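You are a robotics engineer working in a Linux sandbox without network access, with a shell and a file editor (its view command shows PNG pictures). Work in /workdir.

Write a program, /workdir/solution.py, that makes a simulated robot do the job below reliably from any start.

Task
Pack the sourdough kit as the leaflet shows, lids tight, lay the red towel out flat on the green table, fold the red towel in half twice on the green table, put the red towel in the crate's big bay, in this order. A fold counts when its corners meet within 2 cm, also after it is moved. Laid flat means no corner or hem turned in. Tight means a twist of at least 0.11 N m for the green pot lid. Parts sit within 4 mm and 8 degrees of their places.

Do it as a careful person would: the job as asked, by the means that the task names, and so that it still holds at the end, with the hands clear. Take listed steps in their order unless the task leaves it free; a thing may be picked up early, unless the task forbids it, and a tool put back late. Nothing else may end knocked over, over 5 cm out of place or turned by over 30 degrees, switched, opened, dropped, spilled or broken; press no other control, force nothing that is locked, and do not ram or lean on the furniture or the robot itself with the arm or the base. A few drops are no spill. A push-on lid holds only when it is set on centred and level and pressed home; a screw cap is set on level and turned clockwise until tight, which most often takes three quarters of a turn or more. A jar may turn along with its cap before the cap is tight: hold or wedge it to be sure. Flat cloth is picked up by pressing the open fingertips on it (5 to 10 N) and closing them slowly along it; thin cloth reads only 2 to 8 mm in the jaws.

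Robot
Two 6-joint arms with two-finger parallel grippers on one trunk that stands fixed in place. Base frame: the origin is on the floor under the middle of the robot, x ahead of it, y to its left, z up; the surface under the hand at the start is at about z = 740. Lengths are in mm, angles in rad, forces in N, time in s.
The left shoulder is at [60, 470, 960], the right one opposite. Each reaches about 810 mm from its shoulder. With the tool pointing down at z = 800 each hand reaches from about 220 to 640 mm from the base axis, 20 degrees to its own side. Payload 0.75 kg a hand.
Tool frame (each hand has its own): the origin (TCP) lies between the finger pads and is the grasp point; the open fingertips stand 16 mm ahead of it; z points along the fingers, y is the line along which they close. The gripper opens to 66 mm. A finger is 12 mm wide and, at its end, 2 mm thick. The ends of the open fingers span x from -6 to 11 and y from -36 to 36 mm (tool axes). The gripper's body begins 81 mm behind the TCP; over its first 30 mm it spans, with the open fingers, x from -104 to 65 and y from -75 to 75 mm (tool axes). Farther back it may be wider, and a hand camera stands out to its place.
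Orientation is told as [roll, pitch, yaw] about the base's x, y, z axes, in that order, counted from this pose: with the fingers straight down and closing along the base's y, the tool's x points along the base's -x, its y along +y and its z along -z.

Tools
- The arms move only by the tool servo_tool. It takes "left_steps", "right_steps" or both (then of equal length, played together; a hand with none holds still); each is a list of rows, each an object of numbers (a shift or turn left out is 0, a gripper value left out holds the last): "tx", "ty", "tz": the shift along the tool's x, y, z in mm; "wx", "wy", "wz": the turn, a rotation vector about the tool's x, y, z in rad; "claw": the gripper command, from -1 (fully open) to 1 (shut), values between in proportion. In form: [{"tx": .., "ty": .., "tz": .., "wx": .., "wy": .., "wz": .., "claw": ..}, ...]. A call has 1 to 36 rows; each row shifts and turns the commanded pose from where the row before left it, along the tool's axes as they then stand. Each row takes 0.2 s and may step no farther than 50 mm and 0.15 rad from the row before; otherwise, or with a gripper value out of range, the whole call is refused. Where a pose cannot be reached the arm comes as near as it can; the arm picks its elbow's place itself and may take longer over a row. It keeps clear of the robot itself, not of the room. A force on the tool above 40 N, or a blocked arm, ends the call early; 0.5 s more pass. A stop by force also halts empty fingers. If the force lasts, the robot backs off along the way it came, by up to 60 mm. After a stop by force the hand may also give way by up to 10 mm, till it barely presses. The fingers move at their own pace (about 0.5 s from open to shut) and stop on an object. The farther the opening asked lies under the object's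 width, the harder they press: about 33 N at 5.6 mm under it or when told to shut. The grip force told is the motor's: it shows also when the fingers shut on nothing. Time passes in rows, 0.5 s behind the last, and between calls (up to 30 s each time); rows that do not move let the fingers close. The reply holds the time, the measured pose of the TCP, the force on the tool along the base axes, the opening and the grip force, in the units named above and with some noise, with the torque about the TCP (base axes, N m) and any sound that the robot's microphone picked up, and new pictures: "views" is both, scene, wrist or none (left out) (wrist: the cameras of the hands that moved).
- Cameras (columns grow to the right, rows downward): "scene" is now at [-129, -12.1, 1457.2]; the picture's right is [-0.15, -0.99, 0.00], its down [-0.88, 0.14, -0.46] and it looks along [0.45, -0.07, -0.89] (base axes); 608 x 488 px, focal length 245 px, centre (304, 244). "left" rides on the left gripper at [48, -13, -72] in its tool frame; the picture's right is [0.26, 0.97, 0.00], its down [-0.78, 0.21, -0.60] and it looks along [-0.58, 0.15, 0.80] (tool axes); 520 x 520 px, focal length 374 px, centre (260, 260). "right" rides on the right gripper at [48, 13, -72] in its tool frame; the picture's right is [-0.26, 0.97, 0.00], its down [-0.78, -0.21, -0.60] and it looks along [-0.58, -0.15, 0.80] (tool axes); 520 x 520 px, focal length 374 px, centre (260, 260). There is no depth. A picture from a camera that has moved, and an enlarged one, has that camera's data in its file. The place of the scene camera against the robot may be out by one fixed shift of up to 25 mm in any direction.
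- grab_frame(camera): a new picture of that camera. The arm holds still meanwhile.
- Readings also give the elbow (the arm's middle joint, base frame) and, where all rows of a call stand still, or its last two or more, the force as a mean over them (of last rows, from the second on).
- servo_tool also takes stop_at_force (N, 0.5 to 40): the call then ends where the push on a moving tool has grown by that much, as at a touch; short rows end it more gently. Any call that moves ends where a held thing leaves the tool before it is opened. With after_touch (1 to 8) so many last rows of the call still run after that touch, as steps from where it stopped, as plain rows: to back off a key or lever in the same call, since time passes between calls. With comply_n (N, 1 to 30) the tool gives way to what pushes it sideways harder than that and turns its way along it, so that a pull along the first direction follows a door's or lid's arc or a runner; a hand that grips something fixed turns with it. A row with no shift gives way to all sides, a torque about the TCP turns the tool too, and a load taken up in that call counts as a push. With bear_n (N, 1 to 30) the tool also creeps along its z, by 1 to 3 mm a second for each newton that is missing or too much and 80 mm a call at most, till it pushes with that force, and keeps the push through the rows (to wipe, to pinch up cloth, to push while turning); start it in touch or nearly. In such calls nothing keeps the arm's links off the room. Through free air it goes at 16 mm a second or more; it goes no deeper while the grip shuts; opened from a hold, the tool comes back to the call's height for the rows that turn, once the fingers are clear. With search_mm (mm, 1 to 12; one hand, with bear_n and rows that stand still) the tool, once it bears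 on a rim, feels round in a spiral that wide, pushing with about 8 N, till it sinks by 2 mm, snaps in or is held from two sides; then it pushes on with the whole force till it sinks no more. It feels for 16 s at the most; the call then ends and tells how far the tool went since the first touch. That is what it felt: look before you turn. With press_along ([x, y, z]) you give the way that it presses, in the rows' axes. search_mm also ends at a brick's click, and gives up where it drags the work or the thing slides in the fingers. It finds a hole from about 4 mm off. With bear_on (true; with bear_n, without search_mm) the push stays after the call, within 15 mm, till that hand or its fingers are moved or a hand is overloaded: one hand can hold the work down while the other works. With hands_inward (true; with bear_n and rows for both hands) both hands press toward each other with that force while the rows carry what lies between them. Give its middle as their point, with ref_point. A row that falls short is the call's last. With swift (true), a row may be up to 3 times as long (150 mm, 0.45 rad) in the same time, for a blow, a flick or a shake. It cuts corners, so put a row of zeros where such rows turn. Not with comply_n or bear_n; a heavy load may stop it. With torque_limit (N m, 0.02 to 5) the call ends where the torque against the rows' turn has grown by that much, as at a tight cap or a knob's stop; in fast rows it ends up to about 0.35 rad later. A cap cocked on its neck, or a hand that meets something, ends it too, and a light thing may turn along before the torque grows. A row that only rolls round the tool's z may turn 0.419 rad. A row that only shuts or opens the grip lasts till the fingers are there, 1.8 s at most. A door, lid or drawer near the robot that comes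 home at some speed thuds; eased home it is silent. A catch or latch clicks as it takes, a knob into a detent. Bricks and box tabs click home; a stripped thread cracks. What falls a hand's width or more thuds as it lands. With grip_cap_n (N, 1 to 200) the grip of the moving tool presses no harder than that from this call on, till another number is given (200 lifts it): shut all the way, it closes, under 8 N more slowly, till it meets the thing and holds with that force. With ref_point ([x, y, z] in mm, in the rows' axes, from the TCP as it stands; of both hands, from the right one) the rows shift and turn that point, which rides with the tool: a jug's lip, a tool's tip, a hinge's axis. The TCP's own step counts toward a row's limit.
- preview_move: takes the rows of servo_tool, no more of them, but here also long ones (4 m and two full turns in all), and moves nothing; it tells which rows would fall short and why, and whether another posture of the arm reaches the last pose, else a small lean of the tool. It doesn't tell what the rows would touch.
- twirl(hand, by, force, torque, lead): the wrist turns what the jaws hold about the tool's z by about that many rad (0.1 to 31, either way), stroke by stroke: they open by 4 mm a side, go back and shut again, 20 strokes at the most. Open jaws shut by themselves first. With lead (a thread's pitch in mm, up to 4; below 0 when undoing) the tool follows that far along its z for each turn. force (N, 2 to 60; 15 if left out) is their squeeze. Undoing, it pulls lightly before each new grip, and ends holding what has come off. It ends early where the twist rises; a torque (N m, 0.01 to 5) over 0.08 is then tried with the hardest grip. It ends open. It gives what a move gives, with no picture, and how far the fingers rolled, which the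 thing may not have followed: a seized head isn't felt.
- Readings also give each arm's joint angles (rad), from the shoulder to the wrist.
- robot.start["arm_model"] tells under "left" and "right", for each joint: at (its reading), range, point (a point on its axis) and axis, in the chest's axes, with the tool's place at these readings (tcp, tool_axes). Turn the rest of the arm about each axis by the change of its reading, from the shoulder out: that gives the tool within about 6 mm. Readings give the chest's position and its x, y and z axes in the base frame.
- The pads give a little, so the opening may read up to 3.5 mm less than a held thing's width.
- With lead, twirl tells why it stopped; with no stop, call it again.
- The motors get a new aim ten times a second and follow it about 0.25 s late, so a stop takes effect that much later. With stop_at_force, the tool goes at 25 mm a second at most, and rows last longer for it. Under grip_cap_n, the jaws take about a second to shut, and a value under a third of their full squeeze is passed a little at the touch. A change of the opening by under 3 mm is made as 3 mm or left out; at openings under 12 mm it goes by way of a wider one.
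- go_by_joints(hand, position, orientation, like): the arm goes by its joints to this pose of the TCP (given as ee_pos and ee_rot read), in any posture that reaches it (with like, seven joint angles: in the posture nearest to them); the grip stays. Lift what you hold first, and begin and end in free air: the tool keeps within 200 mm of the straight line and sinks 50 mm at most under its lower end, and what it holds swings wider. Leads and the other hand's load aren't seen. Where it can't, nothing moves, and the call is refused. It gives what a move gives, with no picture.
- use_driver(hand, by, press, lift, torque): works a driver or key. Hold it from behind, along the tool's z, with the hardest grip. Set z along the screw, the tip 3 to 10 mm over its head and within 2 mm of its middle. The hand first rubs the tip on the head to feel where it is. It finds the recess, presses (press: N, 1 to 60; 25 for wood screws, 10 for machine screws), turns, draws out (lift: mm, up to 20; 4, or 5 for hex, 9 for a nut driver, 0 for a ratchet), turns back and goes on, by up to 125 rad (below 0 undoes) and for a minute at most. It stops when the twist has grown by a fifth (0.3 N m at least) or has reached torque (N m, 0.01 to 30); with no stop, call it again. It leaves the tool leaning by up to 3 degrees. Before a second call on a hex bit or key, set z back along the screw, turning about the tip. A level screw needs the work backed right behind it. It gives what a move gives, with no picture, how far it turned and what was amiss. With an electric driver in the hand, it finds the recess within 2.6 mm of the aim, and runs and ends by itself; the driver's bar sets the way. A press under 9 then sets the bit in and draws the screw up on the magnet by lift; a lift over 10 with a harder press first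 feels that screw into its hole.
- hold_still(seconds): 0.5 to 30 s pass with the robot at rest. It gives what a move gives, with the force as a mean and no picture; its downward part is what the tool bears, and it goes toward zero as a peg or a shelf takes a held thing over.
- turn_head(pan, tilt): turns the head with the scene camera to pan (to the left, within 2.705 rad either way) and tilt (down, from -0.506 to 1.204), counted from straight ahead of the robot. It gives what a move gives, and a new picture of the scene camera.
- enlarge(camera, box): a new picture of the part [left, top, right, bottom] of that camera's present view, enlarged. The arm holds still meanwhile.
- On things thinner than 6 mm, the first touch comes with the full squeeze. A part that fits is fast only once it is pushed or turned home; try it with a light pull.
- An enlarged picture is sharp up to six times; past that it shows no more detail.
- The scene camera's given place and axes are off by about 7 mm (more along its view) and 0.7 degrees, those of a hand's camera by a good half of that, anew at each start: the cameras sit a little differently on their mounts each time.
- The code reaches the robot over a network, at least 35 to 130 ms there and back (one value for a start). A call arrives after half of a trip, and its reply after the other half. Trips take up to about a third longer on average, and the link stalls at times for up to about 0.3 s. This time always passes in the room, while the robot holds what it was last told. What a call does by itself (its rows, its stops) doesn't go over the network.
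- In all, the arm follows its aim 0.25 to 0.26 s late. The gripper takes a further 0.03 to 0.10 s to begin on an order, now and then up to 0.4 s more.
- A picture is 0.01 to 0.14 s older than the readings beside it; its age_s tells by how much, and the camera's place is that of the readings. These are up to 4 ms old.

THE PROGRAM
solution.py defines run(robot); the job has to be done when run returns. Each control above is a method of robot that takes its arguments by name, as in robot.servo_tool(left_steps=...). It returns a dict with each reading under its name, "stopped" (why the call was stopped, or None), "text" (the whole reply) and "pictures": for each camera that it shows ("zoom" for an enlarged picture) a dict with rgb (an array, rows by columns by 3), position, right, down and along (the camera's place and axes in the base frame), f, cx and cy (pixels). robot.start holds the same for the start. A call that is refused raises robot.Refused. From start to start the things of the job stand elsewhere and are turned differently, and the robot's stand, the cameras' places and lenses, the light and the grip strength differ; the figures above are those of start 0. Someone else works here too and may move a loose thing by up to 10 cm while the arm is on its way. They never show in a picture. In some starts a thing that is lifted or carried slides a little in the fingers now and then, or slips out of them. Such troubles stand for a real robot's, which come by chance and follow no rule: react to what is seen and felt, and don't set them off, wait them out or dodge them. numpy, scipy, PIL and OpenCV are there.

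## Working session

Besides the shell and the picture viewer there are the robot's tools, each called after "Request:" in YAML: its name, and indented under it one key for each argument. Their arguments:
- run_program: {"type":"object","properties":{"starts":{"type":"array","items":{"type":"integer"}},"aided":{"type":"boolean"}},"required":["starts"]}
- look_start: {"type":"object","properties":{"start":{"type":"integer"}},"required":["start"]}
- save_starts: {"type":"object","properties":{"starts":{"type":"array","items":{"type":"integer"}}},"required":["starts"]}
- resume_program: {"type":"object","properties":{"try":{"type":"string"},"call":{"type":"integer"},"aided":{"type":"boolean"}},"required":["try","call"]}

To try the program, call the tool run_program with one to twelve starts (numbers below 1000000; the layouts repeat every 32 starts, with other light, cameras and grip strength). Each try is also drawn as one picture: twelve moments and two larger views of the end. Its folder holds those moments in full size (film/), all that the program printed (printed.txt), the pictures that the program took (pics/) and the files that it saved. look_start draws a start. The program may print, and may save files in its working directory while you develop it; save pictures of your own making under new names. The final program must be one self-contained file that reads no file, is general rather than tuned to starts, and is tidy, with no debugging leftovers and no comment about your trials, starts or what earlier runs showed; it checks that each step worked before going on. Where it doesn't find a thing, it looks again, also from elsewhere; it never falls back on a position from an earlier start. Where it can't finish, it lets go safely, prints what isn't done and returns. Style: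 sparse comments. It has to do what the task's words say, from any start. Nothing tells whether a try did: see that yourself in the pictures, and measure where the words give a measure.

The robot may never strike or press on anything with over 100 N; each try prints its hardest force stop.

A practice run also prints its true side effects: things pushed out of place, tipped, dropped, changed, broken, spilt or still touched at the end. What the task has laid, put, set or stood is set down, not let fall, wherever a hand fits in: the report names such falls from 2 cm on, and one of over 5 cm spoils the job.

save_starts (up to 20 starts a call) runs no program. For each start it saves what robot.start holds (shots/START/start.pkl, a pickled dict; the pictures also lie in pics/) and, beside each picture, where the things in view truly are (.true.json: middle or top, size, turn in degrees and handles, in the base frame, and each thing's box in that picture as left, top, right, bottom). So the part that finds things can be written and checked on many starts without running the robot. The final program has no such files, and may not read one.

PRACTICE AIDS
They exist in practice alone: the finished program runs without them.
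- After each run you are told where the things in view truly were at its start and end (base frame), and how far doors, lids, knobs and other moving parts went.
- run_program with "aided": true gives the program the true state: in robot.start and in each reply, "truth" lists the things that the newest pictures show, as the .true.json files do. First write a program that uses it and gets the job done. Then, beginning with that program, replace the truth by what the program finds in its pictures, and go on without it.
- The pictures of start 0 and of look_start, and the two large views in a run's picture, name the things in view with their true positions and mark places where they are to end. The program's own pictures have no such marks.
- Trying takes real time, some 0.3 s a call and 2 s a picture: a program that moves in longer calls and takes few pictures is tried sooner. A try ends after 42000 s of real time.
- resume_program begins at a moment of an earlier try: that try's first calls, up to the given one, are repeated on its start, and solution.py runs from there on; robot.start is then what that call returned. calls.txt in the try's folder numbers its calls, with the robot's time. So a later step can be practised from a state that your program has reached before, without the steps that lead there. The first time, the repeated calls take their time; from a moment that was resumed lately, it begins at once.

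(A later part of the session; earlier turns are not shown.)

```bash
cd /workdir && cat src/70_towel.py src/75_fold.py
```

```text
# ---------------------------------------------------------------- seeing the towel

LONG, SHORT = 393.0, 353.0
STRIPES = 34.0  # their distance from the long hems
Tip = collections.namedtuple('Tip', 'point out angle hem')


def quadrangle(points):
    """The near right, far right, far left and near left corner, from a line fitted to each side."""
    box = np.c_[cv2.boxPoints(cv2.minAreaRect(np.float32(points[:, :2]))), points[:4, 2]]
    box = box[np.argsort([bearing(corner - box.mean(0)) for corner in box])]
    lines = []
    for a, b in zip(np.roll(box, 1, 0), box):
        along, inward = unit(b - a), np.cross(Z, unit(b - a))
        s, depth = (points - a) @ along, (points - a) @ inward
        near = (np.abs(s / norm(b - a) - 0.5) < 0.38) & (depth < 0.4 * depth.max())
        slope, offset = stats.siegelslopes(depth[near], s[near]) if near.sum() > 20 else (0, 0)
        normal = inward - slope * along
        lines.append(np.r_[normal[:2], -offset - normal @ a])
    meets = np.cross(lines, np.roll(lines, -1, 0))
    return np.c_[meets[:, :2] / meets[:, 2:], box[:, 2]]


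class Outline:
    """The towel's outline in a scene picture, cast on the plane at z, and its pointed places."""

    def __init__(self, view, z=TABLE + 2):
        red = morph(view.tint('red') > 0.5, cv2.MORPH_OPEN, 1)
        pale = (view.tint('table') < 0.3) & (view.rgb[..., 1] > 0.9 * np.median(view.rgb[..., 1]))
        self.view, self.stripes = view, np.float32(pale & ~red & morph(red, cv2.MORPH_CLOSE, 14))
        patches = blobs(morph(red | (self.stripes > 0), cv2.MORPH_CLOSE, 4), 3000)
        if not patches:
            raise Trouble('the towel is not in view')
        pixels = max(cv2.findContours(np.uint8(patches[0]), cv2.RETR_EXTERNAL, cv2.CHAIN_APPROX_NONE)[0], key=len)
        points = ndimage.gaussian_filter1d(view.onto(pixels[:, 0], z), 1.5, axis=0, mode='wrap')
        run = np.r_[0, np.cumsum(norm(np.diff(points, axis=0), axis=1))]
        self.points = np.stack([np.interp(np.arange(0, run[-1], 2.0), run, column) for column in points.T], 1)
        self.area = cv2.contourArea(np.float32(self.points[:, :2])) / (LONG * SHORT)
        self.corners = quadrangle(self.points)
        self.sides = norm(self.corners - np.roll(self.corners, 1, 0), axis=1)  # near, right, far, left
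        before, after = (unit(np.roll(self.points, 18 * way, 0) - np.roll(self.points, 3 * way, 0)) for way in (1, -1))
        angles = np.arctan2(np.cross(after, before)[:, 2], (before * after).sum(1)) % (2 * np.pi)
        bulge = self.points - ndimage.gaussian_filter1d(self.points, 8, axis=0, mode='wrap')
        height = norm(bulge, axis=1) * (angles < 140 * DEG)
        peaks = (height > 2) & (height == ndimage.maximum_filter1d(height, 25, mode='wrap'))
        self.tips = [self.tip(k, -unit(before[k] + after[k]), angles[k]) for k in np.flatnonzero(peaks)]
        show_outline(view, self)  #DBG

    def tip(self, k, out, angle):
        """The stripes run beside the long hem, so they end in the other edge of a true corner."""
        inside = np.roll(self.points, -k, 0) - 9 * out
        before, after = (sample(self.stripes, self.view.project(inside[way * np.arange(4, 23)])).mean() for way in (-1, 1))
        is_corner = abs(before - after) > 0.15 and 60 * DEG < angle < 125 * DEG
        hem = spin(np.sign(before - after) * 135 * DEG * Z) @ out if is_corner else None
        return Tip(self.points[k] + 1.5 * out, out, angle, hem)

    def extreme(self, way):
        """The tip that sticks out farthest that way."""
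        point = self.points[(self.points @ way).argmax()]
        close = self.points[norm(self.points - point, axis=1) < 45]
        return min([tip for tip in self.tips if norm(tip.point - point) < 25]
                   + [Tip(point, unit(point - close.mean(0)), np.pi, None)], key=lambda tip: tip.angle)

    def trailing(self, arm):
        return self.extreme(unit([-1, 0.45 * arm.sign, 0]))

    def near_tips(self):
        return [self.extreme(unit([-1, side, 0])) for side in (1, -1)]

    def near_edge(self, away=X):
        """The left and the right end of the nearest edge, as they would lie with no corner turned in."""
        depth = self.points @ away
        left, right = quadrangle(self.points[depth < depth.min() + 110])[[3, 0]]
        along, points = unit(left - right), self.points - right
        run = points[points @ np.cross(along, Z) < 70] @ along
        return right + np.outer((run.max(), run.min()), along)

    def stripe_depths(self, left, right):
        """How far the stripes lie behind the edge between the two points, at places along it; 0 where none show."""
        edge = self.points[cKDTree(self.points).query(np.linspace(left, right, 16)[1:-1])[1]]
        depths = np.arange(0, 80, 2.0)
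        marks = sample(self.stripes, self.view.project(edge[:, None] + depths[:, None] * np.cross(unit(left - right), Z)))
        return (marks.sum(1) > 3) * (marks @ depths) / (marks.sum(1) + 1e-6)

    def is_hem(self, left, right, tolerance=9):
        return (np.abs(self.stripe_depths(left, right) - STRIPES) < tolerance).mean() > 0.75

    def shows_long_hem(self):
        """Whether a long hem faces the robot, turned in or not."""
        left, right = (tip.point for tip in self.near_tips())
        return self.area > 0.5 and norm(left - right) > 0.8 * LONG and (self.stripe_depths(left, right) > 0).mean() > 0.8

    def shows_whole_hem(self):
        left, right = self.near_tips()
        return (self.area > 0.5 and abs(norm(left.point - right.point) - LONG) < 18
                and max(left.angle, right.angle) < 120 * DEG and self.is_hem(left.point, right.point))

    def flaw(self):
        """How far it strays from a four-sided shape."""
        sides = np.vstack([np.linspace(a, b, 30) for a, b in zip(np.roll(self.corners, 1, 0), self.corners)])
        return cKDTree(self.points).query(sides)[0].max()

    def measures(self, width, depth, tolerance):
        return np.abs(self.sides - (width, depth, width, depth)).max() < tolerance

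    def is_flat(self):
        return self.measures(LONG, SHORT, 16) and self.flaw() < 15 and self.is_hem(*self.corners[[3, 0]])
# ---------------------------------------------------------------- handling the towel

GAPE = 50.0
SLIDE = 42.0
MARGIN = 14.0  # between a pinch and the side of the towel
Grasp = collections.namedtuple('Grasp', 'point way play')  # the fingers close along way, give or take play degrees


def tip_grasp(tip):
    """A pinch with the outer fingertip just inside the tip; at a true corner it closes across the long hem."""
    if tip.hem is None:
        return Grasp(tip.point - (GAPE / 2 + 10) * tip.out, -tip.out, 40 if tip.angle < 75 * DEG else 90)
    side = -np.sqrt(2) * tip.out - tip.hem
    way = unit(side + 0.18 * tip.hem)
    return Grasp(tip.point + MARGIN * tip.hem + 6 * side + GAPE / 2 * way, way, 20)


def reaching(arm, point, R, least=0, toward=None):
    """The pose with the fingertips at the point and the axes R leant outward by as nearly least degrees as will do."""
    axis, options = np.cross(heading(arm.radial(point) if toward is None else toward), Z), []
    for lean in sorted(range(0, 85, 2), key=lambda lean: abs(lean - least)):
        T = pose(point, spin(lean * DEG * axis) @ R) @ pose(-TIP)
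        options.append((arm.strain(T), T))
        if options[-1][0] < 0.6:
            break
    return min(options, key=first)[1]


def abreast(arms, middle, angle, span):
    """Both hands' poses on a line across the bearing angle. Close together they lean apart, the far-reaching one more."""
    crowded, aside = np.interp(span, (170, 290), (1, 0)), np.clip(middle[1] / 20, -9, 9)
    return {arm: reaching(arm, middle + arm.sign * span / 2 * heading(angle + np.pi / 2),
                          downward(angle - arm.sign * np.pi / 2, crowded * (23 - arm.sign * aside) * DEG)) for arm in arms}


def limb(arm, T):
    """Points of the hand and the forearm."""
    q = arm.joints(T)
    elbow = arm.shoulder + spin(q[0] * Z) @ spin(q[1] * Y) @ UPPER
    core = np.vstack([np.linspace(carry(T, -110 * Z), wrist(T), 4), np.linspace(wrist(T), elbow, 10)])
    return np.vstack([carry(T, hand_points(GAPE))] + [core + 35 * way for way in (X, Y, Z, -X, -Y, -Z)])


class Hands:
    """Pinches, carries and lets go of cloth."""

    def __init__(self, rig, scene):
        self.rig, self.scene = rig, scene
        self.holding = []  # the latest last

    def span(self):
        return norm(self.holding[0].tip - self.holding[-1].tip)

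    def move(self, *legs, speed=210.0, rest=0):
        arrived = self.rig.go(*legs, speed=speed, rest=rest, touching=len(legs[0]) > 1)
        log('  moved', arrived, [(arm.side, arm.miss(T), arm.width, int(180 - tilt(T) / DEG), self.rig.reply[arm.side + '_ft_force']) for arm, T in legs[-1].items()])  #DBG
        if not arrived:
            self.jaws(self.holding, [0])
        if any(arm.width < 0.8 for arm in self.holding):
            raise Trouble('the towel slipped out of the fingers')
        if not arrived:
            self.rig.go(legs[-1], speed=speed / 2)

    def jaws(self, arms, widths, shifts=None):
        """Takes the fingers through the widths while the hands shift evenly; tells whether they got to the end."""
        rows = {arm.side + '_steps': [{**(arm.row(shifted(arm.command, shifts[arm] / len(widths))) if shifts else {}),
                                       'claw': float(1 - 2 * width / OPEN)} for width in widths] for arm in arms}
        stopped = self.rig.call('servo_tool', **rows)['stopped']
        for arm in arms if stopped else ():
            arm.resync()
        return not stopped

    def bear(self, poses, force):
        self.rig.follow({arm: arm.path(shifted(T, 8 * Z), 90) + arm.path(arm.pressing(force, T), 70, shifted(T, 8 * Z))
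                         for arm, T in poses.items()}, touching=True)

    def pinch(self, poses, ways, gape, above=None):
        """The inner fingertips stay while the outer ones gather the cloth along the ways; tells whether all hold some."""
        self.jaws(poses, [gape])
        Relief(self.scene, 'towel').travel(above or {arm: shifted(T, 40 * Z) for arm, T in poses.items()}, 0)
        if above:
            self.rig.go({arm: shifted(T, 35 * Z) for arm, T in poses.items()}, speed=120)
        shut = {arm: shifted(T, gape / 2 * ways[arm]) for arm, T in poses.items()}
        for _ in range(3):
            self.bear({arm: shifted(T, -gape / 2 * ways[arm]) for arm, T in shut.items()}, 9)
            if self.jaws(poses, np.linspace(gape, 0, 2 + int(gape / 10))[1:], {arm: gape / 2 * ways[arm] for arm in poses}):
                break
            gape = max(arm.width for arm in poses)
        for arm, T in shut.items(): log('pinch', arm.side, carry(T, TIP), 'lean %.0f' % (180 - tilt(T) / DEG), arm.miss(T), arm.width, gape)  #DBG
        self.rig.go({arm: shifted(T, 12 * Z) for arm, T in shut.items()}, speed=50)
        self.holding += poses
        return all(arm.width > 0.8 for arm in poses)

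    def smooth_out(self, poses, ways, gape=GAPE):
        """Opens the fingers while they bear down, the outer ones against the ways, which spreads the pleats again."""
        self.bear(poses, 6)
        self.jaws(poses, np.linspace(12, gape, 6), {arm: -(gape / 2 + 4) * way for arm, way in ways.items()})
        log('  smoothed', [(arm.side, arm.miss(T), arm.width) for arm, T in poses.items()])  #DBG
        self.withdraw(poses)

    def let_go(self, arms):
        """Lowers what these hands hold, and opens them there."""
        relief, goals = Relief(self.scene, 'towel'), {}
        for arm in set(arms) & set(self.holding):
            room = -relief.depths(carry(arm.tool, hand_points(GAPE)))[2]
            if room > 30:
                goals[arm] = reaching(arm, arm.tip - (room - 15) * Z, arm.tool[:3, :3])
        if goals:
            self.rig.go(goals)
        self.jaws(arms, [GAPE])
        self.withdraw(arms)

    def withdraw(self, arms):
        self.holding = [arm for arm in self.holding if arm not in arms]
        self.rig.go(*[{arm: shifted(arm.tool, 20 * Z) @ pose(-back * Z) for arm in arms} for back in (0, 40)], speed=130)
        self.rig.park(arms)

    def recover(self):
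        """Takes away the hands that hold nothing."""
        self.holding = [arm for arm in self.holding if arm.width > 0.8]
        empty = [arm for arm in self.rig.arms if arm not in self.holding]
        if empty:
            self.let_go(empty)


class HeldEdge:
    """An edge of the towel that both hands hold by its ends, with cloth that long behind it.

    A station is where the middle of the edge would lie, and the bearing from there into the cloth."""

    def __init__(self, hands, left, right, length, lip):
        self.hands, self.arms = hands, hands.rig.arms
        self.span, self.length, self.inset = norm(left - right) - 2 * MARGIN, length, lip + GAPE
        self.drop = length - self.inset + 12
        middle, angle = self.station(left, right)
        away = heading(angle)
        point = middle + (self.inset - GAPE / 2) * away + 2 * Z
        ways = dict.fromkeys(self.arms, away)
        above = abreast(self.arms, point + 70 * Z, angle, self.span)
        above = {arm: shifted(T, arm.sign * 30 * np.cross(Z, away)) for arm, T in above.items()}
        held = hands.pinch(abreast(self.arms, point, angle, self.span), ways, GAPE, above)
        self.state = np.r_[middle + self.inset * away + 14 * Z, angle]
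        if not held:
            self.finish(middle, angle, self.inset)
            raise Trouble('the fingers miss the towel')
        self.span += 3
        self.sweep(middle, angle, (self.inset + 25, 80), (self.inset + 50, 180))

    @staticmethod
    def station(left, right):
        return np.r_[(left + right)[:2] / 2, TABLE], bearing(np.cross(left - right, Z))

    def sweep(self, middle, angle, *offsets, speed=150, rest=0):
        """Takes the fingertips through places given by how far they lie behind and above the station."""
        legs = []
        for behind, above in offsets:
            state = np.r_[middle + behind * heading(angle) + above * Z, angle]
            change = state - self.state
            count = int(max(norm(change[:3]) / (0.2 * speed), abs(change[3]) / 0.09)) + 1
            legs += [abreast(self.arms, s[:3], s[3], self.span) for s in np.linspace(self.state, state, count + 1)[1:]]
            self.state = state
        self.hands.move(*legs, speed=240, rest=rest)

    def finish(self, middle, angle, behind):
        poses = abreast(self.arms, middle + behind * heading(angle) + 2 * Z, angle, self.span)
        self.hands.smooth_out(poses, dict.fromkeys(self.arms, heading(angle)))

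    def hang(self, middle, angle, behind):
        """Lets the cloth come to rest just clear of the table."""
        self.sweep(middle, angle, (behind + 20, self.drop + 50), (behind, self.drop + 35), rest=2)
        self.sweep(middle, angle, (behind, self.drop + 12), rest=2)
        snap(self.hands.rig, 'hung')  #DBG

    def lay(self, middle, angle, lead):
        """Lays the cloth down toward the station; its free end lands farther off by lead and is drawn straight."""
        far, drop = self.length + lead, self.drop
        self.hang(middle, angle, far)
        self.sweep(middle, angle, (far - 0.12 * drop, 0.95 * drop), (far - 0.4 * drop, 0.72 * drop), (self.inset + 20, 32),
                   (self.inset, 14), speed=160)
        self.finish(middle, angle, self.inset)

    def lay_half(self, middle, angle):
        """Lands the free end on the station at a shallow slope and lays the lower half down behind it."""
        drop, half = self.drop, self.drop / 2 - 8
        self.hang(middle, angle, -30)
        self.sweep(middle, angle, (25, drop - 24), (90, drop - 54), (half, drop - half + 6), speed=230)

    def lay_back(self, left, right):
        """Brings the held edge down on the edge between the two points; smoothing then draws both along by SLIDE."""
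        middle, angle = self.station(left, right)
        behind = self.inset - GAPE + 12
        upper = (self.drop - behind) / 2
        self.sweep(middle, angle, (behind + 0.55 * upper, 0.7 * upper), (behind + 18, 32), (behind, 16), speed=100)
        snap(self.hands.rig, 'laid')  #DBG
        self.finish(middle, angle, behind)


class Folder:
    """Works in a lane of the table to the left of the crate; its origin is the middle of the flat towel's near hem."""

    def __init__(self, rig, scene):
        self.rig, self.scene, self.hands = rig, scene, Hands(rig, scene)

    @property
    def origin(self):
        crate = carry(self.scene.crate.T, CRATE_CORNERS)[:, 1].max()
        return np.array([max(self.scene.table.foot[0] - 340, 268), np.clip(crate + 245, 30, 120), TABLE])

    def look(self, height=2):
        origin = self.origin
        return Outline(self.rig.overview(origin + [[-25, -400, 0], [-25, 400, 0], [480, 0, 0]], 1040), TABLE + height)

    def pinching(self, arm, grasp, relief):
        """The cost and the tool pose of the best way to make that pinch."""
        others = [cKDTree(limb(other, other.tool)) for other in self.hands.holding if other is not arm]
        options = []
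        for half, off in itertools.product((-90, 90), range(-grasp.play, grasp.play + 1, 10)):
            yaw = bearing(grasp.way) + (half + off) * DEG
            for least in (0, 14, 28):
                T = reaching(arm, grasp.point, downward(yaw), least, yaw)
                cost = relief.cost(arm, shifted(T, 6 * Z), hand_points(GAPE), 35) / 3 + abs(off) + (180 - tilt(T) / DEG) / 2
                if cost < np.inf and all(other.query(limb(arm, T))[0].min() > 20 for other in others):
                    options.append((cost + 15 * abs(wrap(yaw - arm.radial(grasp.point))), T))
                    break
        return min(options, key=first, default=(np.inf, None))

    def pinch(self, plan):
        """Pinches the towel where plan(outline) says, farther in after each miss."""
        relief = Relief(self.scene, 'towel')
        for gape in (GAPE, GAPE + 8, OPEN):
            poses, ways = {}, {}
            for arm, grasp in plan(self.look()).items():
                point = grasp.point + 0.7 * (gape - GAPE) * grasp.way
                cost, poses[arm] = self.pinching(arm, grasp._replace(point=point), relief)
                if cost == np.inf:
                    raise Trouble('the towel cannot be reached')
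                ways[arm] = poses[arm][:3, 1] * np.sign(poses[arm][:3, 1] @ grasp.way)
            if self.hands.pinch(poses, ways, gape):
                return
            self.hands.let_go(poses)
        raise Trouble('the fingers miss the towel')

    def first_grip(self, outline):
        """Both near corners if the towel lies fairly open, or else its handiest tip."""
        relief = Relief(self.scene, 'towel')
        both = {arm: tip_grasp(tip) for arm, tip in zip(self.rig.arms, outline.near_tips())}
        if ((outline.area > 0.6 or outline.shows_long_hem()) and norm(np.subtract(*[g.point for g in both.values()])) > 240
                and all(self.pinching(arm, grasp, relief)[0] < np.inf for arm, grasp in both.items())):
            return both
        tips = sorted(outline.tips, key=lambda tip: tip.angle)[:3]
        tips += [outline.extreme(way)._replace(angle=np.pi, hem=None) for way in (Y, -Y, -X)]
        _, arm, tip = min(((self.pinching(arm, tip_grasp(tip), relief)[0] / 3 + tip.angle / DEG + 30 * (tip.hem is None)
                            + 100 * (tip.point[0] < 265), arm, tip) for arm in self.rig.arms for tip in tips), key=first)
        return {arm: tip_grasp(tip)}

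    def regrip(self, outline):
        """A hand takes the trailing corner on its side: the free hand, or else the one with the older grip.

        Where the towel hangs by a diagonal, that hand holds on toward which the corner's long hem runs."""
        holding = self.hands.holding
        arm, keeper = sorted(self.rig.arms, key=lambda arm: arm is holding[-1])
        if arm in holding:
            if outline.shows_long_hem():
                return self.hands.let_go(self.rig.arms)
            if self.hands.span() > LONG:
                hems = {arm: outline.trailing(arm).hem for arm in (arm, keeper)}
                arm = next((arm for arm, hem in hems.items() if hem is not None and hem[1] * arm.sign < 0), arm)
            self.hands.let_go([arm])
            if outline.area < 0.38:
                return
        self.pinch(lambda outline: {arm: tip_grasp(outline.trailing(arm))})

    def hanging(self, x, ys, z, least=0):
        return {arm: reaching(arm, np.array([x, y, TABLE + max(z, 15)]), downward(-arm.sign * 50 * DEG), least)
                for arm, y in ys.items()}

    def stretch(self):
        """Moves the hands apart till the towel holds them back; returns their places across the lane."""
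        middle, span = self.origin[1], max(self.hands.span(), 200)
        while span < 520:
            self.hands.move(self.hanging(430, {arm: middle + arm.sign * span / 2 for arm in self.rig.arms}, 420))
            if self.hands.span() < span - 8:
                break
            span += 20
        log('span', span, self.hands.span())  #DBG
        return {arm: middle + arm.sign * (self.hands.span() / 2 + 1) for arm in self.rig.arms}

    def hanging_length(self):
        outline, top = self.look(), self.hands.holding[0].tip
        eye, lowest = outline.view.eye, outline.extreme(-X).point
        bottom = eye + (lowest - eye) * (top[0] - 8 - eye[0]) / (lowest[0] - eye[0])
        log('length', top[2] - bottom[2], top)  #DBG
        return np.clip(top[2] - bottom[2], 150, 490)

    def trail(self):
        """Lets the towel hang and draws it away over the table, so that its lowest part trails toward the robot."""
        holding = self.hands.holding
        top = max(arm.tip[2] for arm in holding) + 60
        self.hands.move({arm: reaching(arm, np.r_[arm.tip[:2], top], arm.tool[:3, :3]) for arm in holding})
        if len(holding) == 1:
            lanes = [{holding[0]: holding[0].sign * y} for y in (70, 0, 0, 40, 130)]
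            self.hands.move(self.hanging(390, lanes.pop(0), 540), rest=3)
        else:
            lanes = [self.stretch()] * 4
        length = self.hanging_length()
        self.hands.move(self.hanging(232, lanes[0], length + 35), rest=3)
        self.hands.move(*[self.hanging(x, ys, length + z, 24)
                          for (x, z), ys in zip(((240, 15), (410, -65), (583, -290)), lanes[1:])], speed=160)

    def lay_out(self, outline):
        """Lifts the towel by its near hem and draws it over the table toward the robot."""
        left, right = (tip.point for tip in outline.near_tips())
        edge = HeldEdge(self.hands, *outline.near_edge(np.cross(unit(left - right), Z)), SHORT, 6)
        edge.lay(self.origin, 0, 25)

    def flatten(self):
        for _ in range(ROUNDS):
            try:
                outline = self.look()
                if self.hands.holding:
                    self.regrip(outline)
                elif outline.is_flat():
                    return
                elif outline.shows_whole_hem():
                    self.lay_out(outline)
                else:
                    self.pinch(self.first_grip)
            except Trouble as trouble:
                log('TROUBLE', trouble)  #DBG
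                self.hands.recover()
            while self.hands.holding:
                try:
                    self.trail()
                    break
                except Trouble as trouble:
                    log('TROUBLE', trouble)  #DBG
                    self.hands.let_go(sorted(self.hands.holding, key=lambda arm: arm.width)[:1])
        raise Trouble('the towel does not lie flat')

    def double(self, edge, middle, angle, is_straight):
        """Lays the lower half down away from the robot, and the upper half back on it."""
        for _ in range(3):
            edge.lay_half(middle, angle)
            outline = self.look(3)
            ends = outline.near_edge(heading(angle))
            log('half', ends[:, :2].tolist(), cKDTree(outline.points).query(ends)[0], np.int32(outline.stripe_depths(*ends)), 'off', ends.mean(0) - middle)  #DBG
            if is_straight(outline, *ends) and cKDTree(outline.points).query(ends)[0].max() < 14:
                break
            edge.sweep(middle, angle, (0.4 * edge.length, edge.drop + 40))
        else:
            edge.lay_half(middle, angle)
            ends = self.look(3).near_edge(heading(angle))
        edge.lay_back(*ends)

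    def fold_lengthwise(self):
        """Leaves the doubled towel aslant, so that both hands reach its right end."""
        origin, angle = self.origin, -20 * DEG
        corner = np.array([max(origin[0], 308), origin[1] - 140, TABLE])
        edge = HeldEdge(self.hands, *self.look().corners[[3, 0]], SHORT, 6)
        self.double(edge, corner + LONG / 2 * heading(angle + np.pi / 2) + SLIDE * heading(angle), angle, Outline.is_hem)
        outline = self.look(5)
        log('fold1', np.int32(outline.stripe_depths(*outline.corners[[3, 0]])))  #DBG

    def fold_across(self):
        edge = HeldEdge(self.hands, *self.look(5).corners[:2], LONG, 8)
        self.double(edge, np.array([max(self.origin[0] + 10, 312) + SLIDE, 148, TABLE]), -15 * DEG, lambda outline, left, right: True)
        self.look(8)

    def stow(self):
        """Lifts the folded towel by its open edges and lays it into the bay."""
        crate = self.scene.crate
        angle = (bearing(crate.T[:3, 0]) + 30 * DEG) % (np.pi / 2) - 30 * DEG
        edge = HeldEdge(self.hands, *self.look(8).corners[[3, 0]], LONG / 2, 10)
        edge.lay(carry(crate.T, Crate.BAY) - (LONG / 4 - 1) * heading(angle), angle, 4)
        self.look(12)
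```

```bash
cd /workdir && cat dev/dbg.py dev/x1.py dev/x9.py dev/x8.py dev/mock.py build.py ck.py dev/t32.py
```

```text
def draw(view, things, others=(), scale=1):
    I = cv2.resize(np.uint8(view.rgb[..., ::-1] * (0.6 + 0.4 * view.clear[..., None])), None, fx=scale, fy=scale, interpolation=cv2.INTER_CUBIC)
    for t in things:
        if t.T is None: continue
        P, u, n = trace(view, t, others)
        if len(P) < 2: continue
        o, s = probe(view, t.tint, u, n, 2)
        for a, oo, ss in zip(u, o, s):
            cv2.circle(I, tuple(int(x) for x in ((a + .5) * scale - .5) * 16), 14, (255, 255, 0) if ss > .3 and abs(oo) < 1.5 else (0, 0, 255), -1, cv2.LINE_AA, 4)
    return I


import sys as _sys, pickle as _pickle, time as _time, os as _os
np.set_printoptions(precision=1, suppress=True, linewidth=220)
DBG = {'n': 0, 'truth': {}, 't': 0, 'out': None, 'log': None, 'offline': False, 't0': _time.time()}
TRUE_NAMES = {'crate': 'sourdough kit crate', 'green pot': 'starter pot', 'yellow pot': 'flour pot', 'purple pot': 'seed pot', 'blue pot': 'salt pot', 'brush': 'round flour brush',
              'scraper': 'small bowl scraper', 'green lid': 'green pot lid', 'yellow lid': 'yellow pot lid', 'purple lid': 'purple pot lid', 'blue lid': 'blue pot lid'}
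def tw(g): return g * [1, 1, 1, 1 / DEG, 1 / DEG, 1 / DEG]
def log(*a):
    if DBG['offline']: return print(*a)
    if DBG['out'] is None: DBG['out'] = open('out.txt', 'w', buffering=1)
    print(f"{DBG['n']} {DBG['t']:.0f}s", *a, file=DBG['out'])
def record(name, k, r):
    DBG['n'] += 1; DBG['t'] = r.get('time_s', DBG['t'])
    for t in r.get('truth') or []: DBG['truth'][t['name']] = t
    if DBG['offline']: return
    if DBG['log'] is None: DBG['log'] = open('log.pkl', 'wb')
    _pickle.dump((name, k, {a: b for a, b in r.items() if a != 'pictures'}, _time.time() - DBG['t0']), DBG['log']); DBG['log'].flush()
    odd = {a: b for a, b in r.items() if not a.startswith(('left_', 'right_', 'chest', 'head')) and 'joints allow' not in a and 'times; it has' not in a and a != 'taken' and not a.startswith(('stops so', 'stopped in')) and a not in ('pictures', 'text', 'truth', 'time_s') and b is not None}
    if odd: log('  !', name, odd)
def show(tag, view, things=(), others=()):
    if not DBG['offline']: cv2.imwrite(f"d{DBG['n']:04d}_{tag}.jpg", draw(view, things, others))
def truth(thing, raw=False):
    t = DBG['truth'].get(TRUE_NAMES.get(thing.name, thing.name))
    if raw: return log('  RAW', t)
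    if t and thing.T is not None:
        log('  TRUE', thing.name, t['centre'], 'tilt', t['tilt'], 'yaw', t['yaw'], 'est-true', thing.middle - t['centre'] - DBG.get('gauge', 0), 'tilt %.1f' % (tilt(thing.T) / DEG), 'yaw %.1f' % (bearing(thing.T[:3, 0]) / DEG), {k: v for k, v in t.items() if k not in ('name', 'centre', 'size', 'yaw', 'tilt', 'foot_top_z')})
def gauge(scene):
    t = DBG['truth'].get('green table')
    if t: DBG['gauge'] = scene.table.foot - t['top']; log('gauge', DBG['gauge'])
def seated(packer, part):
    t = DBG['truth'].get(TRUE_NAMES.get(part.name, part.name)); c = DBG['truth'].get('sourdough kit crate')
    if t and c:
        C = standing(c['centre'], bearing(packer.scene.crate.T[:3, 0]))
        log('  SEAT', part.name, np.array(t['centre']) - carry(C @ part.seat, part.height / 2 * Z), 'tilt', t['tilt'], 'yaw', t['yaw'], 'z', t['foot_top_z'], 'crate', c['centre'][:2], c['yaw'], 'F', packer.rig.reply['right_ft_force'])
def snap(rig, tag, cams=()):
    if DBG['offline']: return
    u = rig.head.project(np.array([470, 60, 830.]))
    rgb = rig.call('enlarge', camera='scene', box=[u[0] - 115, u[1] - 92, u[0] + 115, u[1] + 92])['pictures']['zoom']['rgb']
    cv2.imwrite(f"s{DBG['n']:04d}_{tag}.jpg", np.asarray(rgb)[..., ::-1])
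    cloth(tag)
    for c in cams:
        cv2.imwrite(f"s{DBG['n']:04d}_{tag}_{c}.jpg", np.asarray(rig.call('grab_frame', camera=c)['pictures'][c]['rgb'])[..., ::-1])
def cloth(tag=''):
    t = DBG['truth'].get('red towel')
    if t: log('  CLOTH', tag, np.int32(t['own_corners']).tolist(), t['lies_open'], t['top_z'], {k: v for k, v in t.items() if k not in ('name', 'centre', 'corners', 'own_corners', 'lies_open', 'top_z', 'box')})
def show_outline(view, o):
    if DBG['offline']: return
    I = np.uint8(view.rgb[..., ::-1]).copy()
    for p in view.project(o.points[::3]): cv2.circle(I, tuple(map(int, p)), 1, (255, 255, 0), -1)
    for t in o.tips:
        a, b = view.project(np.array([t.point, t.point + 25 * t.out]))
        cv2.line(I, tuple(map(int, a)), tuple(map(int, b)), (0, 255, 255), 2); cv2.putText(I, '%.0f' % (t.angle / DEG), tuple(map(int, b)), 0, .7, (0, 255, 255), 2)
        if t.hem is not None: cv2.line(I, tuple(map(int, a)), tuple(map(int, view.project(t.point + 45 * t.hem))), (255, 0, 0), 3)
    I = cv2.copyMakeBorder(I, 0, 0, 0, max(660 - I.shape[1], 0), 0)
    x = int(np.clip(view.project(o.points).mean(0)[0] - 330, 0, I.shape[1] - 660))
    cv2.imwrite(f"s{DBG['n']:04d}_look.jpg", I[:, x:x + 660])
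    log('  look', 'area %.3f flaw %.1f' % (o.area, o.flaw()), o.sides, np.int32(o.corners[:, :2]).tolist(), [(np.int32(t.point[:2]).tolist(), int(t.angle / DEG)) for t in o.tips]); cloth()
    _pickle.dump((cv2.imencode('.png', np.uint8(view.rgb + .5))[1], view.T, view.f, view.centre + .5, DBG['truth'].get('red towel'), DBG.get('gauge')), open(f"v{DBG['n']:04d}.pkl", 'wb'))
def checkpoint(scene, tag, **more):
    rig = scene.rig
    st = dict(arms=[{k: v for k, v in vars(a).items() if k not in ('rig', 'load')} for a in rig.arms], head=(rig.head.T, rig.head.f, rig.head.centre + .5, rig.head.size),
              things={t.name: t.T for t in [scene.table, scene.crate, scene.rest] + scene.parts}, packed=[t.name for t in scene.packed], towel=scene.towel, leaflet=scene.leaflet, more=more, gauge=DBG.get('gauge', 0))
    _pickle.dump(st, open(f"ck_{DBG['n']:04d}_{tag}.pkl", 'wb')); log('CHECKPOINT', tag)
def restore(robot):
    import base64, zlib
    S = _pickle.loads(zlib.decompress(base64.b64decode(STATE)))
    now = robot.hold_still(seconds=0.5)['time_s']; st = S[min(S, key=lambda t: abs(t + 0.7 - now))]; log('RESUME', st['more']['name'], now)
    rig = Rig.__new__(Rig); rig.robot, rig.reply, rig.sounds = robot, robot.start, ''
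    rig.arms = rig.left, rig.right = Arm.__new__(Arm), Arm.__new__(Arm)
    for a, d in zip(rig.arms, st['arms']): vars(a).update(d, rig=rig, load=None)
    T, f, c, size = st['head']; rig.head = View(np.zeros((size[1], size[0], 3)), T, f, c)
    rig.call('hold_still', seconds=0.5)
    s = Scene(rig)
    for t in [s.table, s.crate, s.rest] + s.parts: t.T = st['things'][t.name]
    s.packed = [t for t in s.parts if t.name in st['packed']]; s.towel, s.leaflet = st['towel'], st['leaflet']; DBG['gauge'] = st['gauge']
    return rig, s, st['more']
def run(robot):
    rig = Rig(robot); s = Scene(rig)
    s.survey(); gauge(s)
    s.calibrate()
    p = Packer(rig, s)
    p.pack()
    log('END', [t.name for t in s.packed])
ROUNDS = 30
def run(robot):
    rig, s, more = restore(robot); f = Folder(rig, s); p = Packer(rig, s)
    s.pots, s.lids, s.packed = [], [], [s.scraper, s.brush]
    try:
        f.flatten()
        f.fold_lengthwise(); checkpoint(s, 'fold1')
        f.fold_across(); checkpoint(s, 'fold2')
        if DBG['offline']: s.crate.T = standing((410, -228), 0.1)
        else: s.survey(); p.fetch_crate(); checkpoint(s, 'fetched')
        f.stow()
    except Trouble as e: log('TROUBLE', e)
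def reach2(arm, point, R):
    options = []
    for lean in range(0, 70, 2):
        L = spin(lean * DEG * np.cross(heading(arm.radial(point)), Z)) @ R
        T = pose(point - L @ TIP, L)
        options.append((arm.strain(T), T))
        if options[-1][0] < 0.6: break
    return min(options, key=first)[1]
class F2(Folder):
    def state(self):
        l, r = (carry(a.tool, TIP) for a in self.rig.arms)
        return np.r_[(l + r) / 2 - TABLE * Z, bearing(l - r) - np.pi / 2, norm(l - r), self.leans]
    def poses(self, b):
        return {a: reach2(a, b[:3] + TABLE * Z + a.sign * b[4] / 2 * heading(b[3] + np.pi / 2), downward(b[3] - a.sign * np.pi / 2, lean * DEG)) for a, lean in zip(self.rig.arms, b[5:])}
    def sweep(self, *bars, speed=140, rest=0):
        last, legs = self.bar, []
        for b in bars:
            b = np.r_[b, self.width, self.goal_leans]
            n = int(max((norm(b[:3] - last[:3]) + abs(b[3] - last[3]) * b[4] / 2) / (0.2 * speed), abs(b[3] - last[3]) / 0.09)) + 1
            legs += [self.poses(x) for x in np.linspace(last, b, n + 1)[1:]]; last = b
        self.bar = last
        ok = self.rig.go(*legs, speed=240, rest=rest, touching=True)
        log('  swept', ok, [(arm.side, arm.miss(T), arm.width, int(180 - tilt(T) / DEG), self.rig.reply[arm.side + '_ft_force']) for arm, T in legs[-1].items()])
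    def taut(self, b):
        self.width += 6
        while True:
            self.sweep(b)
            if self.span() < self.width - 7 or self.width > 420: break
            self.width += 8
        log('span', self.width, self.span()); self.width = self.span() + 2
    def grab(self, points, leans, way=None, gape=GAPE):
        l, r = points; self.leans = self.goal_leans = leans; self.width = norm(l - r)
        b = np.r_[(l + r)[:2] / 2, 2, bearing(l - r) - np.pi / 2, self.width, leans]
        poses = self.poses(b); shift = 0 * Z if way is None else gape / 2 * way
        self.jaws(poses, [gape])
        Relief(self.scene, 'towel').travel(self.poses(b + [0, 0, 70, 0, 70 * (self.width < 200), 0, 0]), 0)
        self.rig.go(self.poses(b + [0, 0, 35, 0, 0, 0, 0]), speed=120)
        self.bear(poses, 9)
        for arm, T in poses.items(): log('bear', arm.side, arm.miss(T), 'strain %.2f' % arm.strain(T), 'side tilt %.1f' % (T[2, 1] / DEG))
        if self.width < 200: snap(self.rig, 'bear', ['left', 'right'])
        self.jaws(poses, np.linspace(gape, 0, 7)[1:], {arm: shift for arm in poses})
        self.rig.go({arm: shifted(T, shift + 12 * Z) for arm, T in poses.items()}, speed=50)
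        if any(arm.width > 4 for arm in poses): self.jaws(poses, [0])
        for arm, T in poses.items(): log('pinch', arm.side, carry(T, TIP), 'yaw 0 lean 0', arm.miss(T), arm.width, gape)
        self.yaws = dict.fromkeys(poses, 0); self.bar = b; b[:3] += shift + 12 * Z
    def drape(self, end, angle, length, leans):
        """Lifts, turns and lays down toward the robot."""
        b = self.bar
        self.sweep(np.r_[b[:2], length + 45, b[3]])
        self.goal_leans = leans
        at = lambda back, z: np.r_[np.add(end, back * heading(angle)[:2]), z, angle]
        self.taut(at(length * 0.7, length + 45))
        self.sweep(at(length + 22, length + 25), rest=4)
        snap(self.rig, 'hung')
        self.sweep(at(length + 18, length + 3), at(length - 50, length - 45), at(18, 26), at(0, 12), speed=110)
        snap(self.rig, 'laid')
    def fold1(self):
        c = self.look().corners()
        self.grab([end + 18 * unit(c.mean(0) - end) for end in (c[2:].mean(0), c[:2].mean(0))], (0, 0))
        self.drape((365, 82), 25 * DEG, (SHORT - GAPE) / 2, (0, 0))
        self.slip_off(-heading(25 * DEG))
    def fold2(self):
        c = self.look(5).corners()
        self.grab([end + 14 * unit(c.mean(0) - end) for end in (c[1:3].mean(0), c[[0, 3]].mean(0))], (15, 31))
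        self.drape((335, 130), 0, (LONG - GAPE) / 2, (20, 27))
        self.slip_off(-X)
    def again(self, depth):
        c = self.look(8).corners(); u = unit(c[3] + c[2] - c[0] - c[1]); way = np.cross(u, Z)
        self.grab([c[3] - 14 * u + (depth - GAPE / 2) * way, c[0] + 14 * u + (depth - GAPE / 2) * way], (20, 27), way)
        self.drape((335, 60), 0, LONG / 2 - depth, (20, 27))
        self.slip_off(-X)
def run(robot):
    rig, s, more = restore(robot); f = F2(rig, s)
    try:
        f.fold1(); checkpoint(s, 'fold1')
        f.fold2(); checkpoint(s, 'fold2')
        f.again(36); f.look(8)
    except Trouble as e: log('TROUBLE', e)
# crude towel mock: catches Python errors and reach problems.  usage: mock.py ckfile [seed]
exec(open('/workdir/dev/lib.py').read())
import base64,zlib
class Mock:
    class Refused(Exception): pass
    def __init__(s,st,seed):
        s.cmd={a['side']:a['command'].copy() for a in st['arms']}; s.w={'left':66.,'right':66.}; s.pin={}; s.t=0; s.rig=None
        n,m=13,15; s.U=np.stack(np.meshgrid(np.linspace(0,SHORT,n),np.linspace(0,LONG,m),indexing='ij'),-1).reshape(-1,2); I=np.arange(n*m).reshape(n,m)
        s.Q=np.stack([I[:-1,:-1],I[1:,:-1],I[1:,1:],I[:-1,1:]],-1).reshape(-1,4); s.E=[]
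        for p in (0,1): s.E+=[(I[p:-1:2].ravel(),I[p+1::2].ravel(),1),(I[:,p:-1:2].ravel(),I[:,p+1::2].ravel(),1),(I[p:-1:2,:-1].ravel(),I[p+1::2,1:].ravel(),.5),(I[p:-1:2,1:].ravel(),I[p+1::2,:-1].ravel(),.5)]
        r=np.random.default_rng(seed); P=s.U-s.U.mean(0)
        for k in range(3*(seed>0)):
            h=heading(r.uniform(0,7))[:2]; d=(P-P.mean(0))@h-r.uniform(10,50); P=P-2*np.maximum(d,0)[:,None]*h
        s.P=np.c_[P-P.mean(0)+(450,40),np.full(len(P),741.)]; s.start=s.reply()
    def tip(s,h):
        a=getattr(s.rig,h); return carry(a.true(backward(a.shoulder,s.read[h]),a.errors),TIP)
    def reply(s):
        s.read={}
        for h,T in s.cmd.items():
            sh=np.array([60,470 if h=='left' else -470,960.]); q=backward(sh,T); s.read[h]=forward(sh,q+2.9*weight_moments(q)/1000)[0]
            if norm(wrist(T)-sh)>612: print('  OUT OF REACH',h,T[:3,3],norm(wrist(T)-sh))
            if s.rig: s.read[h]=shifted(s.read[h],max(742-s.tip(h)[2],0)*Z)
        if len(s.pin)==2:
            d=s.tip('left')-s.tip('right'); e=max(norm(d)-norm(s.U[s.pin['left']]-s.U[s.pin['right']]),0)/2*unit(d)
            s.read={'left':shifted(s.read['left'],-e),'right':shifted(s.read['right'],e)}
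        r={'stopped':None,'time_s':s.t,'pictures':{}}
        for h,T in s.read.items(): r.update({h+'_ee_pos':T[:3,3],h+'_ee_rot':Rotation.from_matrix(T[:3,:3]@downward(0).T).as_euler('xyz'),h+'_grip_width':s.w[h],h+'_ft_force':[0,0,0],h+'_ft_torque':[0,0,0]})
        return r
    def hold_still(s,seconds): return s.reply()
    def servo_tool(s,left_steps=(),right_steps=(),**k):
        assert 0<max(len(left_steps),len(right_steps))<=36 and (not left_steps or not right_steps or len(left_steps)==len(right_steps))
        for rows in itertools.zip_longest(left_steps,right_steps,fillvalue={}):
            old={h:s.tip(h) for h in s.cmd}; s.t+=.2
            for h,row in zip(('left','right'),rows):
                s.cmd[h]=s.cmd[h]@nudged(pose(),np.array([row.get(x,0) for x in ROW_KEYS],float))
                if 'claw' in row:
                    assert abs(row['claw'])<=1; s.w[h]=(1-row['claw'])*33
                    if s.w[h]>8: s.pin.pop(h,None)
                    elif s.w[h]<1:
                        d=norm(s.P-old[h],axis=1)
                        if d.min()<24: s.pin[h]=d.argmin(); s.w[h]=2.5
            s.reply(); new={h:s.tip(h) for h in s.cmd}
            for f in np.linspace(0,1,13)[1:] if s.pin else ():
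                P0=s.P.copy(); s.P[:,2]-=4
                for _ in range(4):
                    for a,b,k in s.E:
                        d=s.P[b]-s.P[a]; l=norm(d,axis=1)[:,None]+1e-6; c=d*(1-norm(s.U[b]-s.U[a],axis=1)[:,None]/l)*k/2; s.P[a]+=c; s.P[b]-=c
                    low=s.P[:,2]<741.5; s.P[low]+=.3*(P0[low]-s.P[low])*(1,1,0)
                    for h,i in s.pin.items():
                        p=old[h]+f*(new[h]-old[h]); d=s.P-p; s.P=p+d*np.minimum(norm(s.U-s.U[i],axis=1)/(norm(d,axis=1)+1e-6),1)[:,None]
                    s.P[:,2]=np.maximum(s.P[:,2],741)
        s.t+=.6
        return s.reply()
    def enlarge(s,camera,box):
        H=s.rig.head; k=H.size[0]/(box[2]-box[0]); c=(H.centre+.5-box[:2])*k; I=np.zeros((488,608,3),np.uint8); I[:]=80,105,89
        d=(s.P-H.eye)@H.T[:3,:3]; u=d[:,:2]/d[:,2:]*H.f*k+c-.5
        for q in s.Q: cv2.fillConvexPoly(I,cv2.convexHull(np.int32(u[q]*8)),(150,55,45),8,3)
        return {'pictures':{'zoom':{'rgb':I,'f':H.f*k,'cx':c[0],'cy':c[1]}}}
st=pickle.load(open(sys.argv[1],'rb')); st['more']['name']='mock'; STATE=base64.b64encode(zlib.compress(pickle.dumps({0:st})))
exec(open(sys.argv[3]).read()); snap=checkpoint=lambda *a,**k:None
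def show_outline(v,o): print("  look %.2f %.0f"%(o.area,o.flaw()),o.sides,np.int32(o.corners[:,:2]).tolist())
Outline.stripe_depths=lambda s,a,b:np.full(14,34.)
robot=Mock(st,int(sys.argv[2])); _restore=restore
def restore(robot):
    r=_restore(robot); robot.rig=r[0]; return r
run(robot); print('time',robot.t)
import sys,glob,re
# build.py [final] [extra files...]
args=sys.argv[1:]; final='final' in args; extra=[a for a in args if a.endswith('.py')]
out=next((a[2:] for a in args if a.startswith('o=')),'solution.py')
parts=[open(f).read().rstrip('\n') for f in sorted(glob.glob('/workdir/src/*.py'))]
s='\n\n\n'.join(parts)+'\n'
if final: s=''.join(l for l in s.splitlines(True) if '#DBG' not in l)
else: s+='\n\n'+open('/workdir/dev/dbg.py').read()+''.join('\n\n'+open(f).read() for f in extra)
open(out,'w').write(s); compile(s,out,'exec')
# ck.py rundir:call ... : states after those calls of the tries' own logs, keyed by the robot's time
import sys,zlib,base64
exec(open('/workdir/dev/lib.py').read())
S={}
for arg in sys.argv[1:]:
    d,n=arg.split(':'); n=int(n)
    f=max(f for f in glob.glob(f'runs/{d}/ck_*.pkl') if int(os.path.basename(f)[3:7])<=n); n0=int(os.path.basename(f)[3:7])
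    st=pickle.load(open(f,'rb')); L=list(stream(d))
    for name,k,r,_ in L[n0:n]:
        for a in st['arms']:
            rows=k.get(a['side']+'_steps',[])
            for row in rows: a['command']=a['command']@nudged(pose(),np.array([row.get(x,0) for x in ROW_KEYS],float))
            if rows and ('bear_n' in k or r['stopped']): a['command']=reading(r,a['side']); a['bias']=np.zeros(6)
    t=[r['time_s'] for _,_,r,_ in L[:n] if 'time_s' in r][-1]; st['more']['name']=arg; S[t]=st; print(arg,t)
open('/workdir/dev/state.py','w').write('STATE = %r\n'%base64.b64encode(zlib.compress(pickle.dumps(S))))
exec(open('/workdir/dev/t13.py').read().split("if __name__")[0])
rig,s,p=world(10)
for ang in (0,-15,-30):
  for y in (40,70,100,140):
    o=[]
    for x,z in ((325,380),(375,10),(515,185)):
        m=np.array([354,y,TABLE+z])+(x-354)*heading(ang*DEG)
        P=abreast(rig.arms,m,ang*DEG,151)
        o.append([(int(np.degrees(np.arcsin(T[:3,2]@heading(ang*DEG)))),int(np.degrees(np.arcsin(T[:3,2]@heading(ang*DEG+np.pi/2)))),round(float(a.strain(T)),1)) for a,T in P.items()])
    print(ang,y,*o)
for i in range(32):
    T=lay.truth(i); print(i,T.get('green table',{}).get('top'),[(k,v.get('centre'),v.get('size'),v.get('yaw')) for k,v in T.items() if 'leaf' in k or 'rest' in k])
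```

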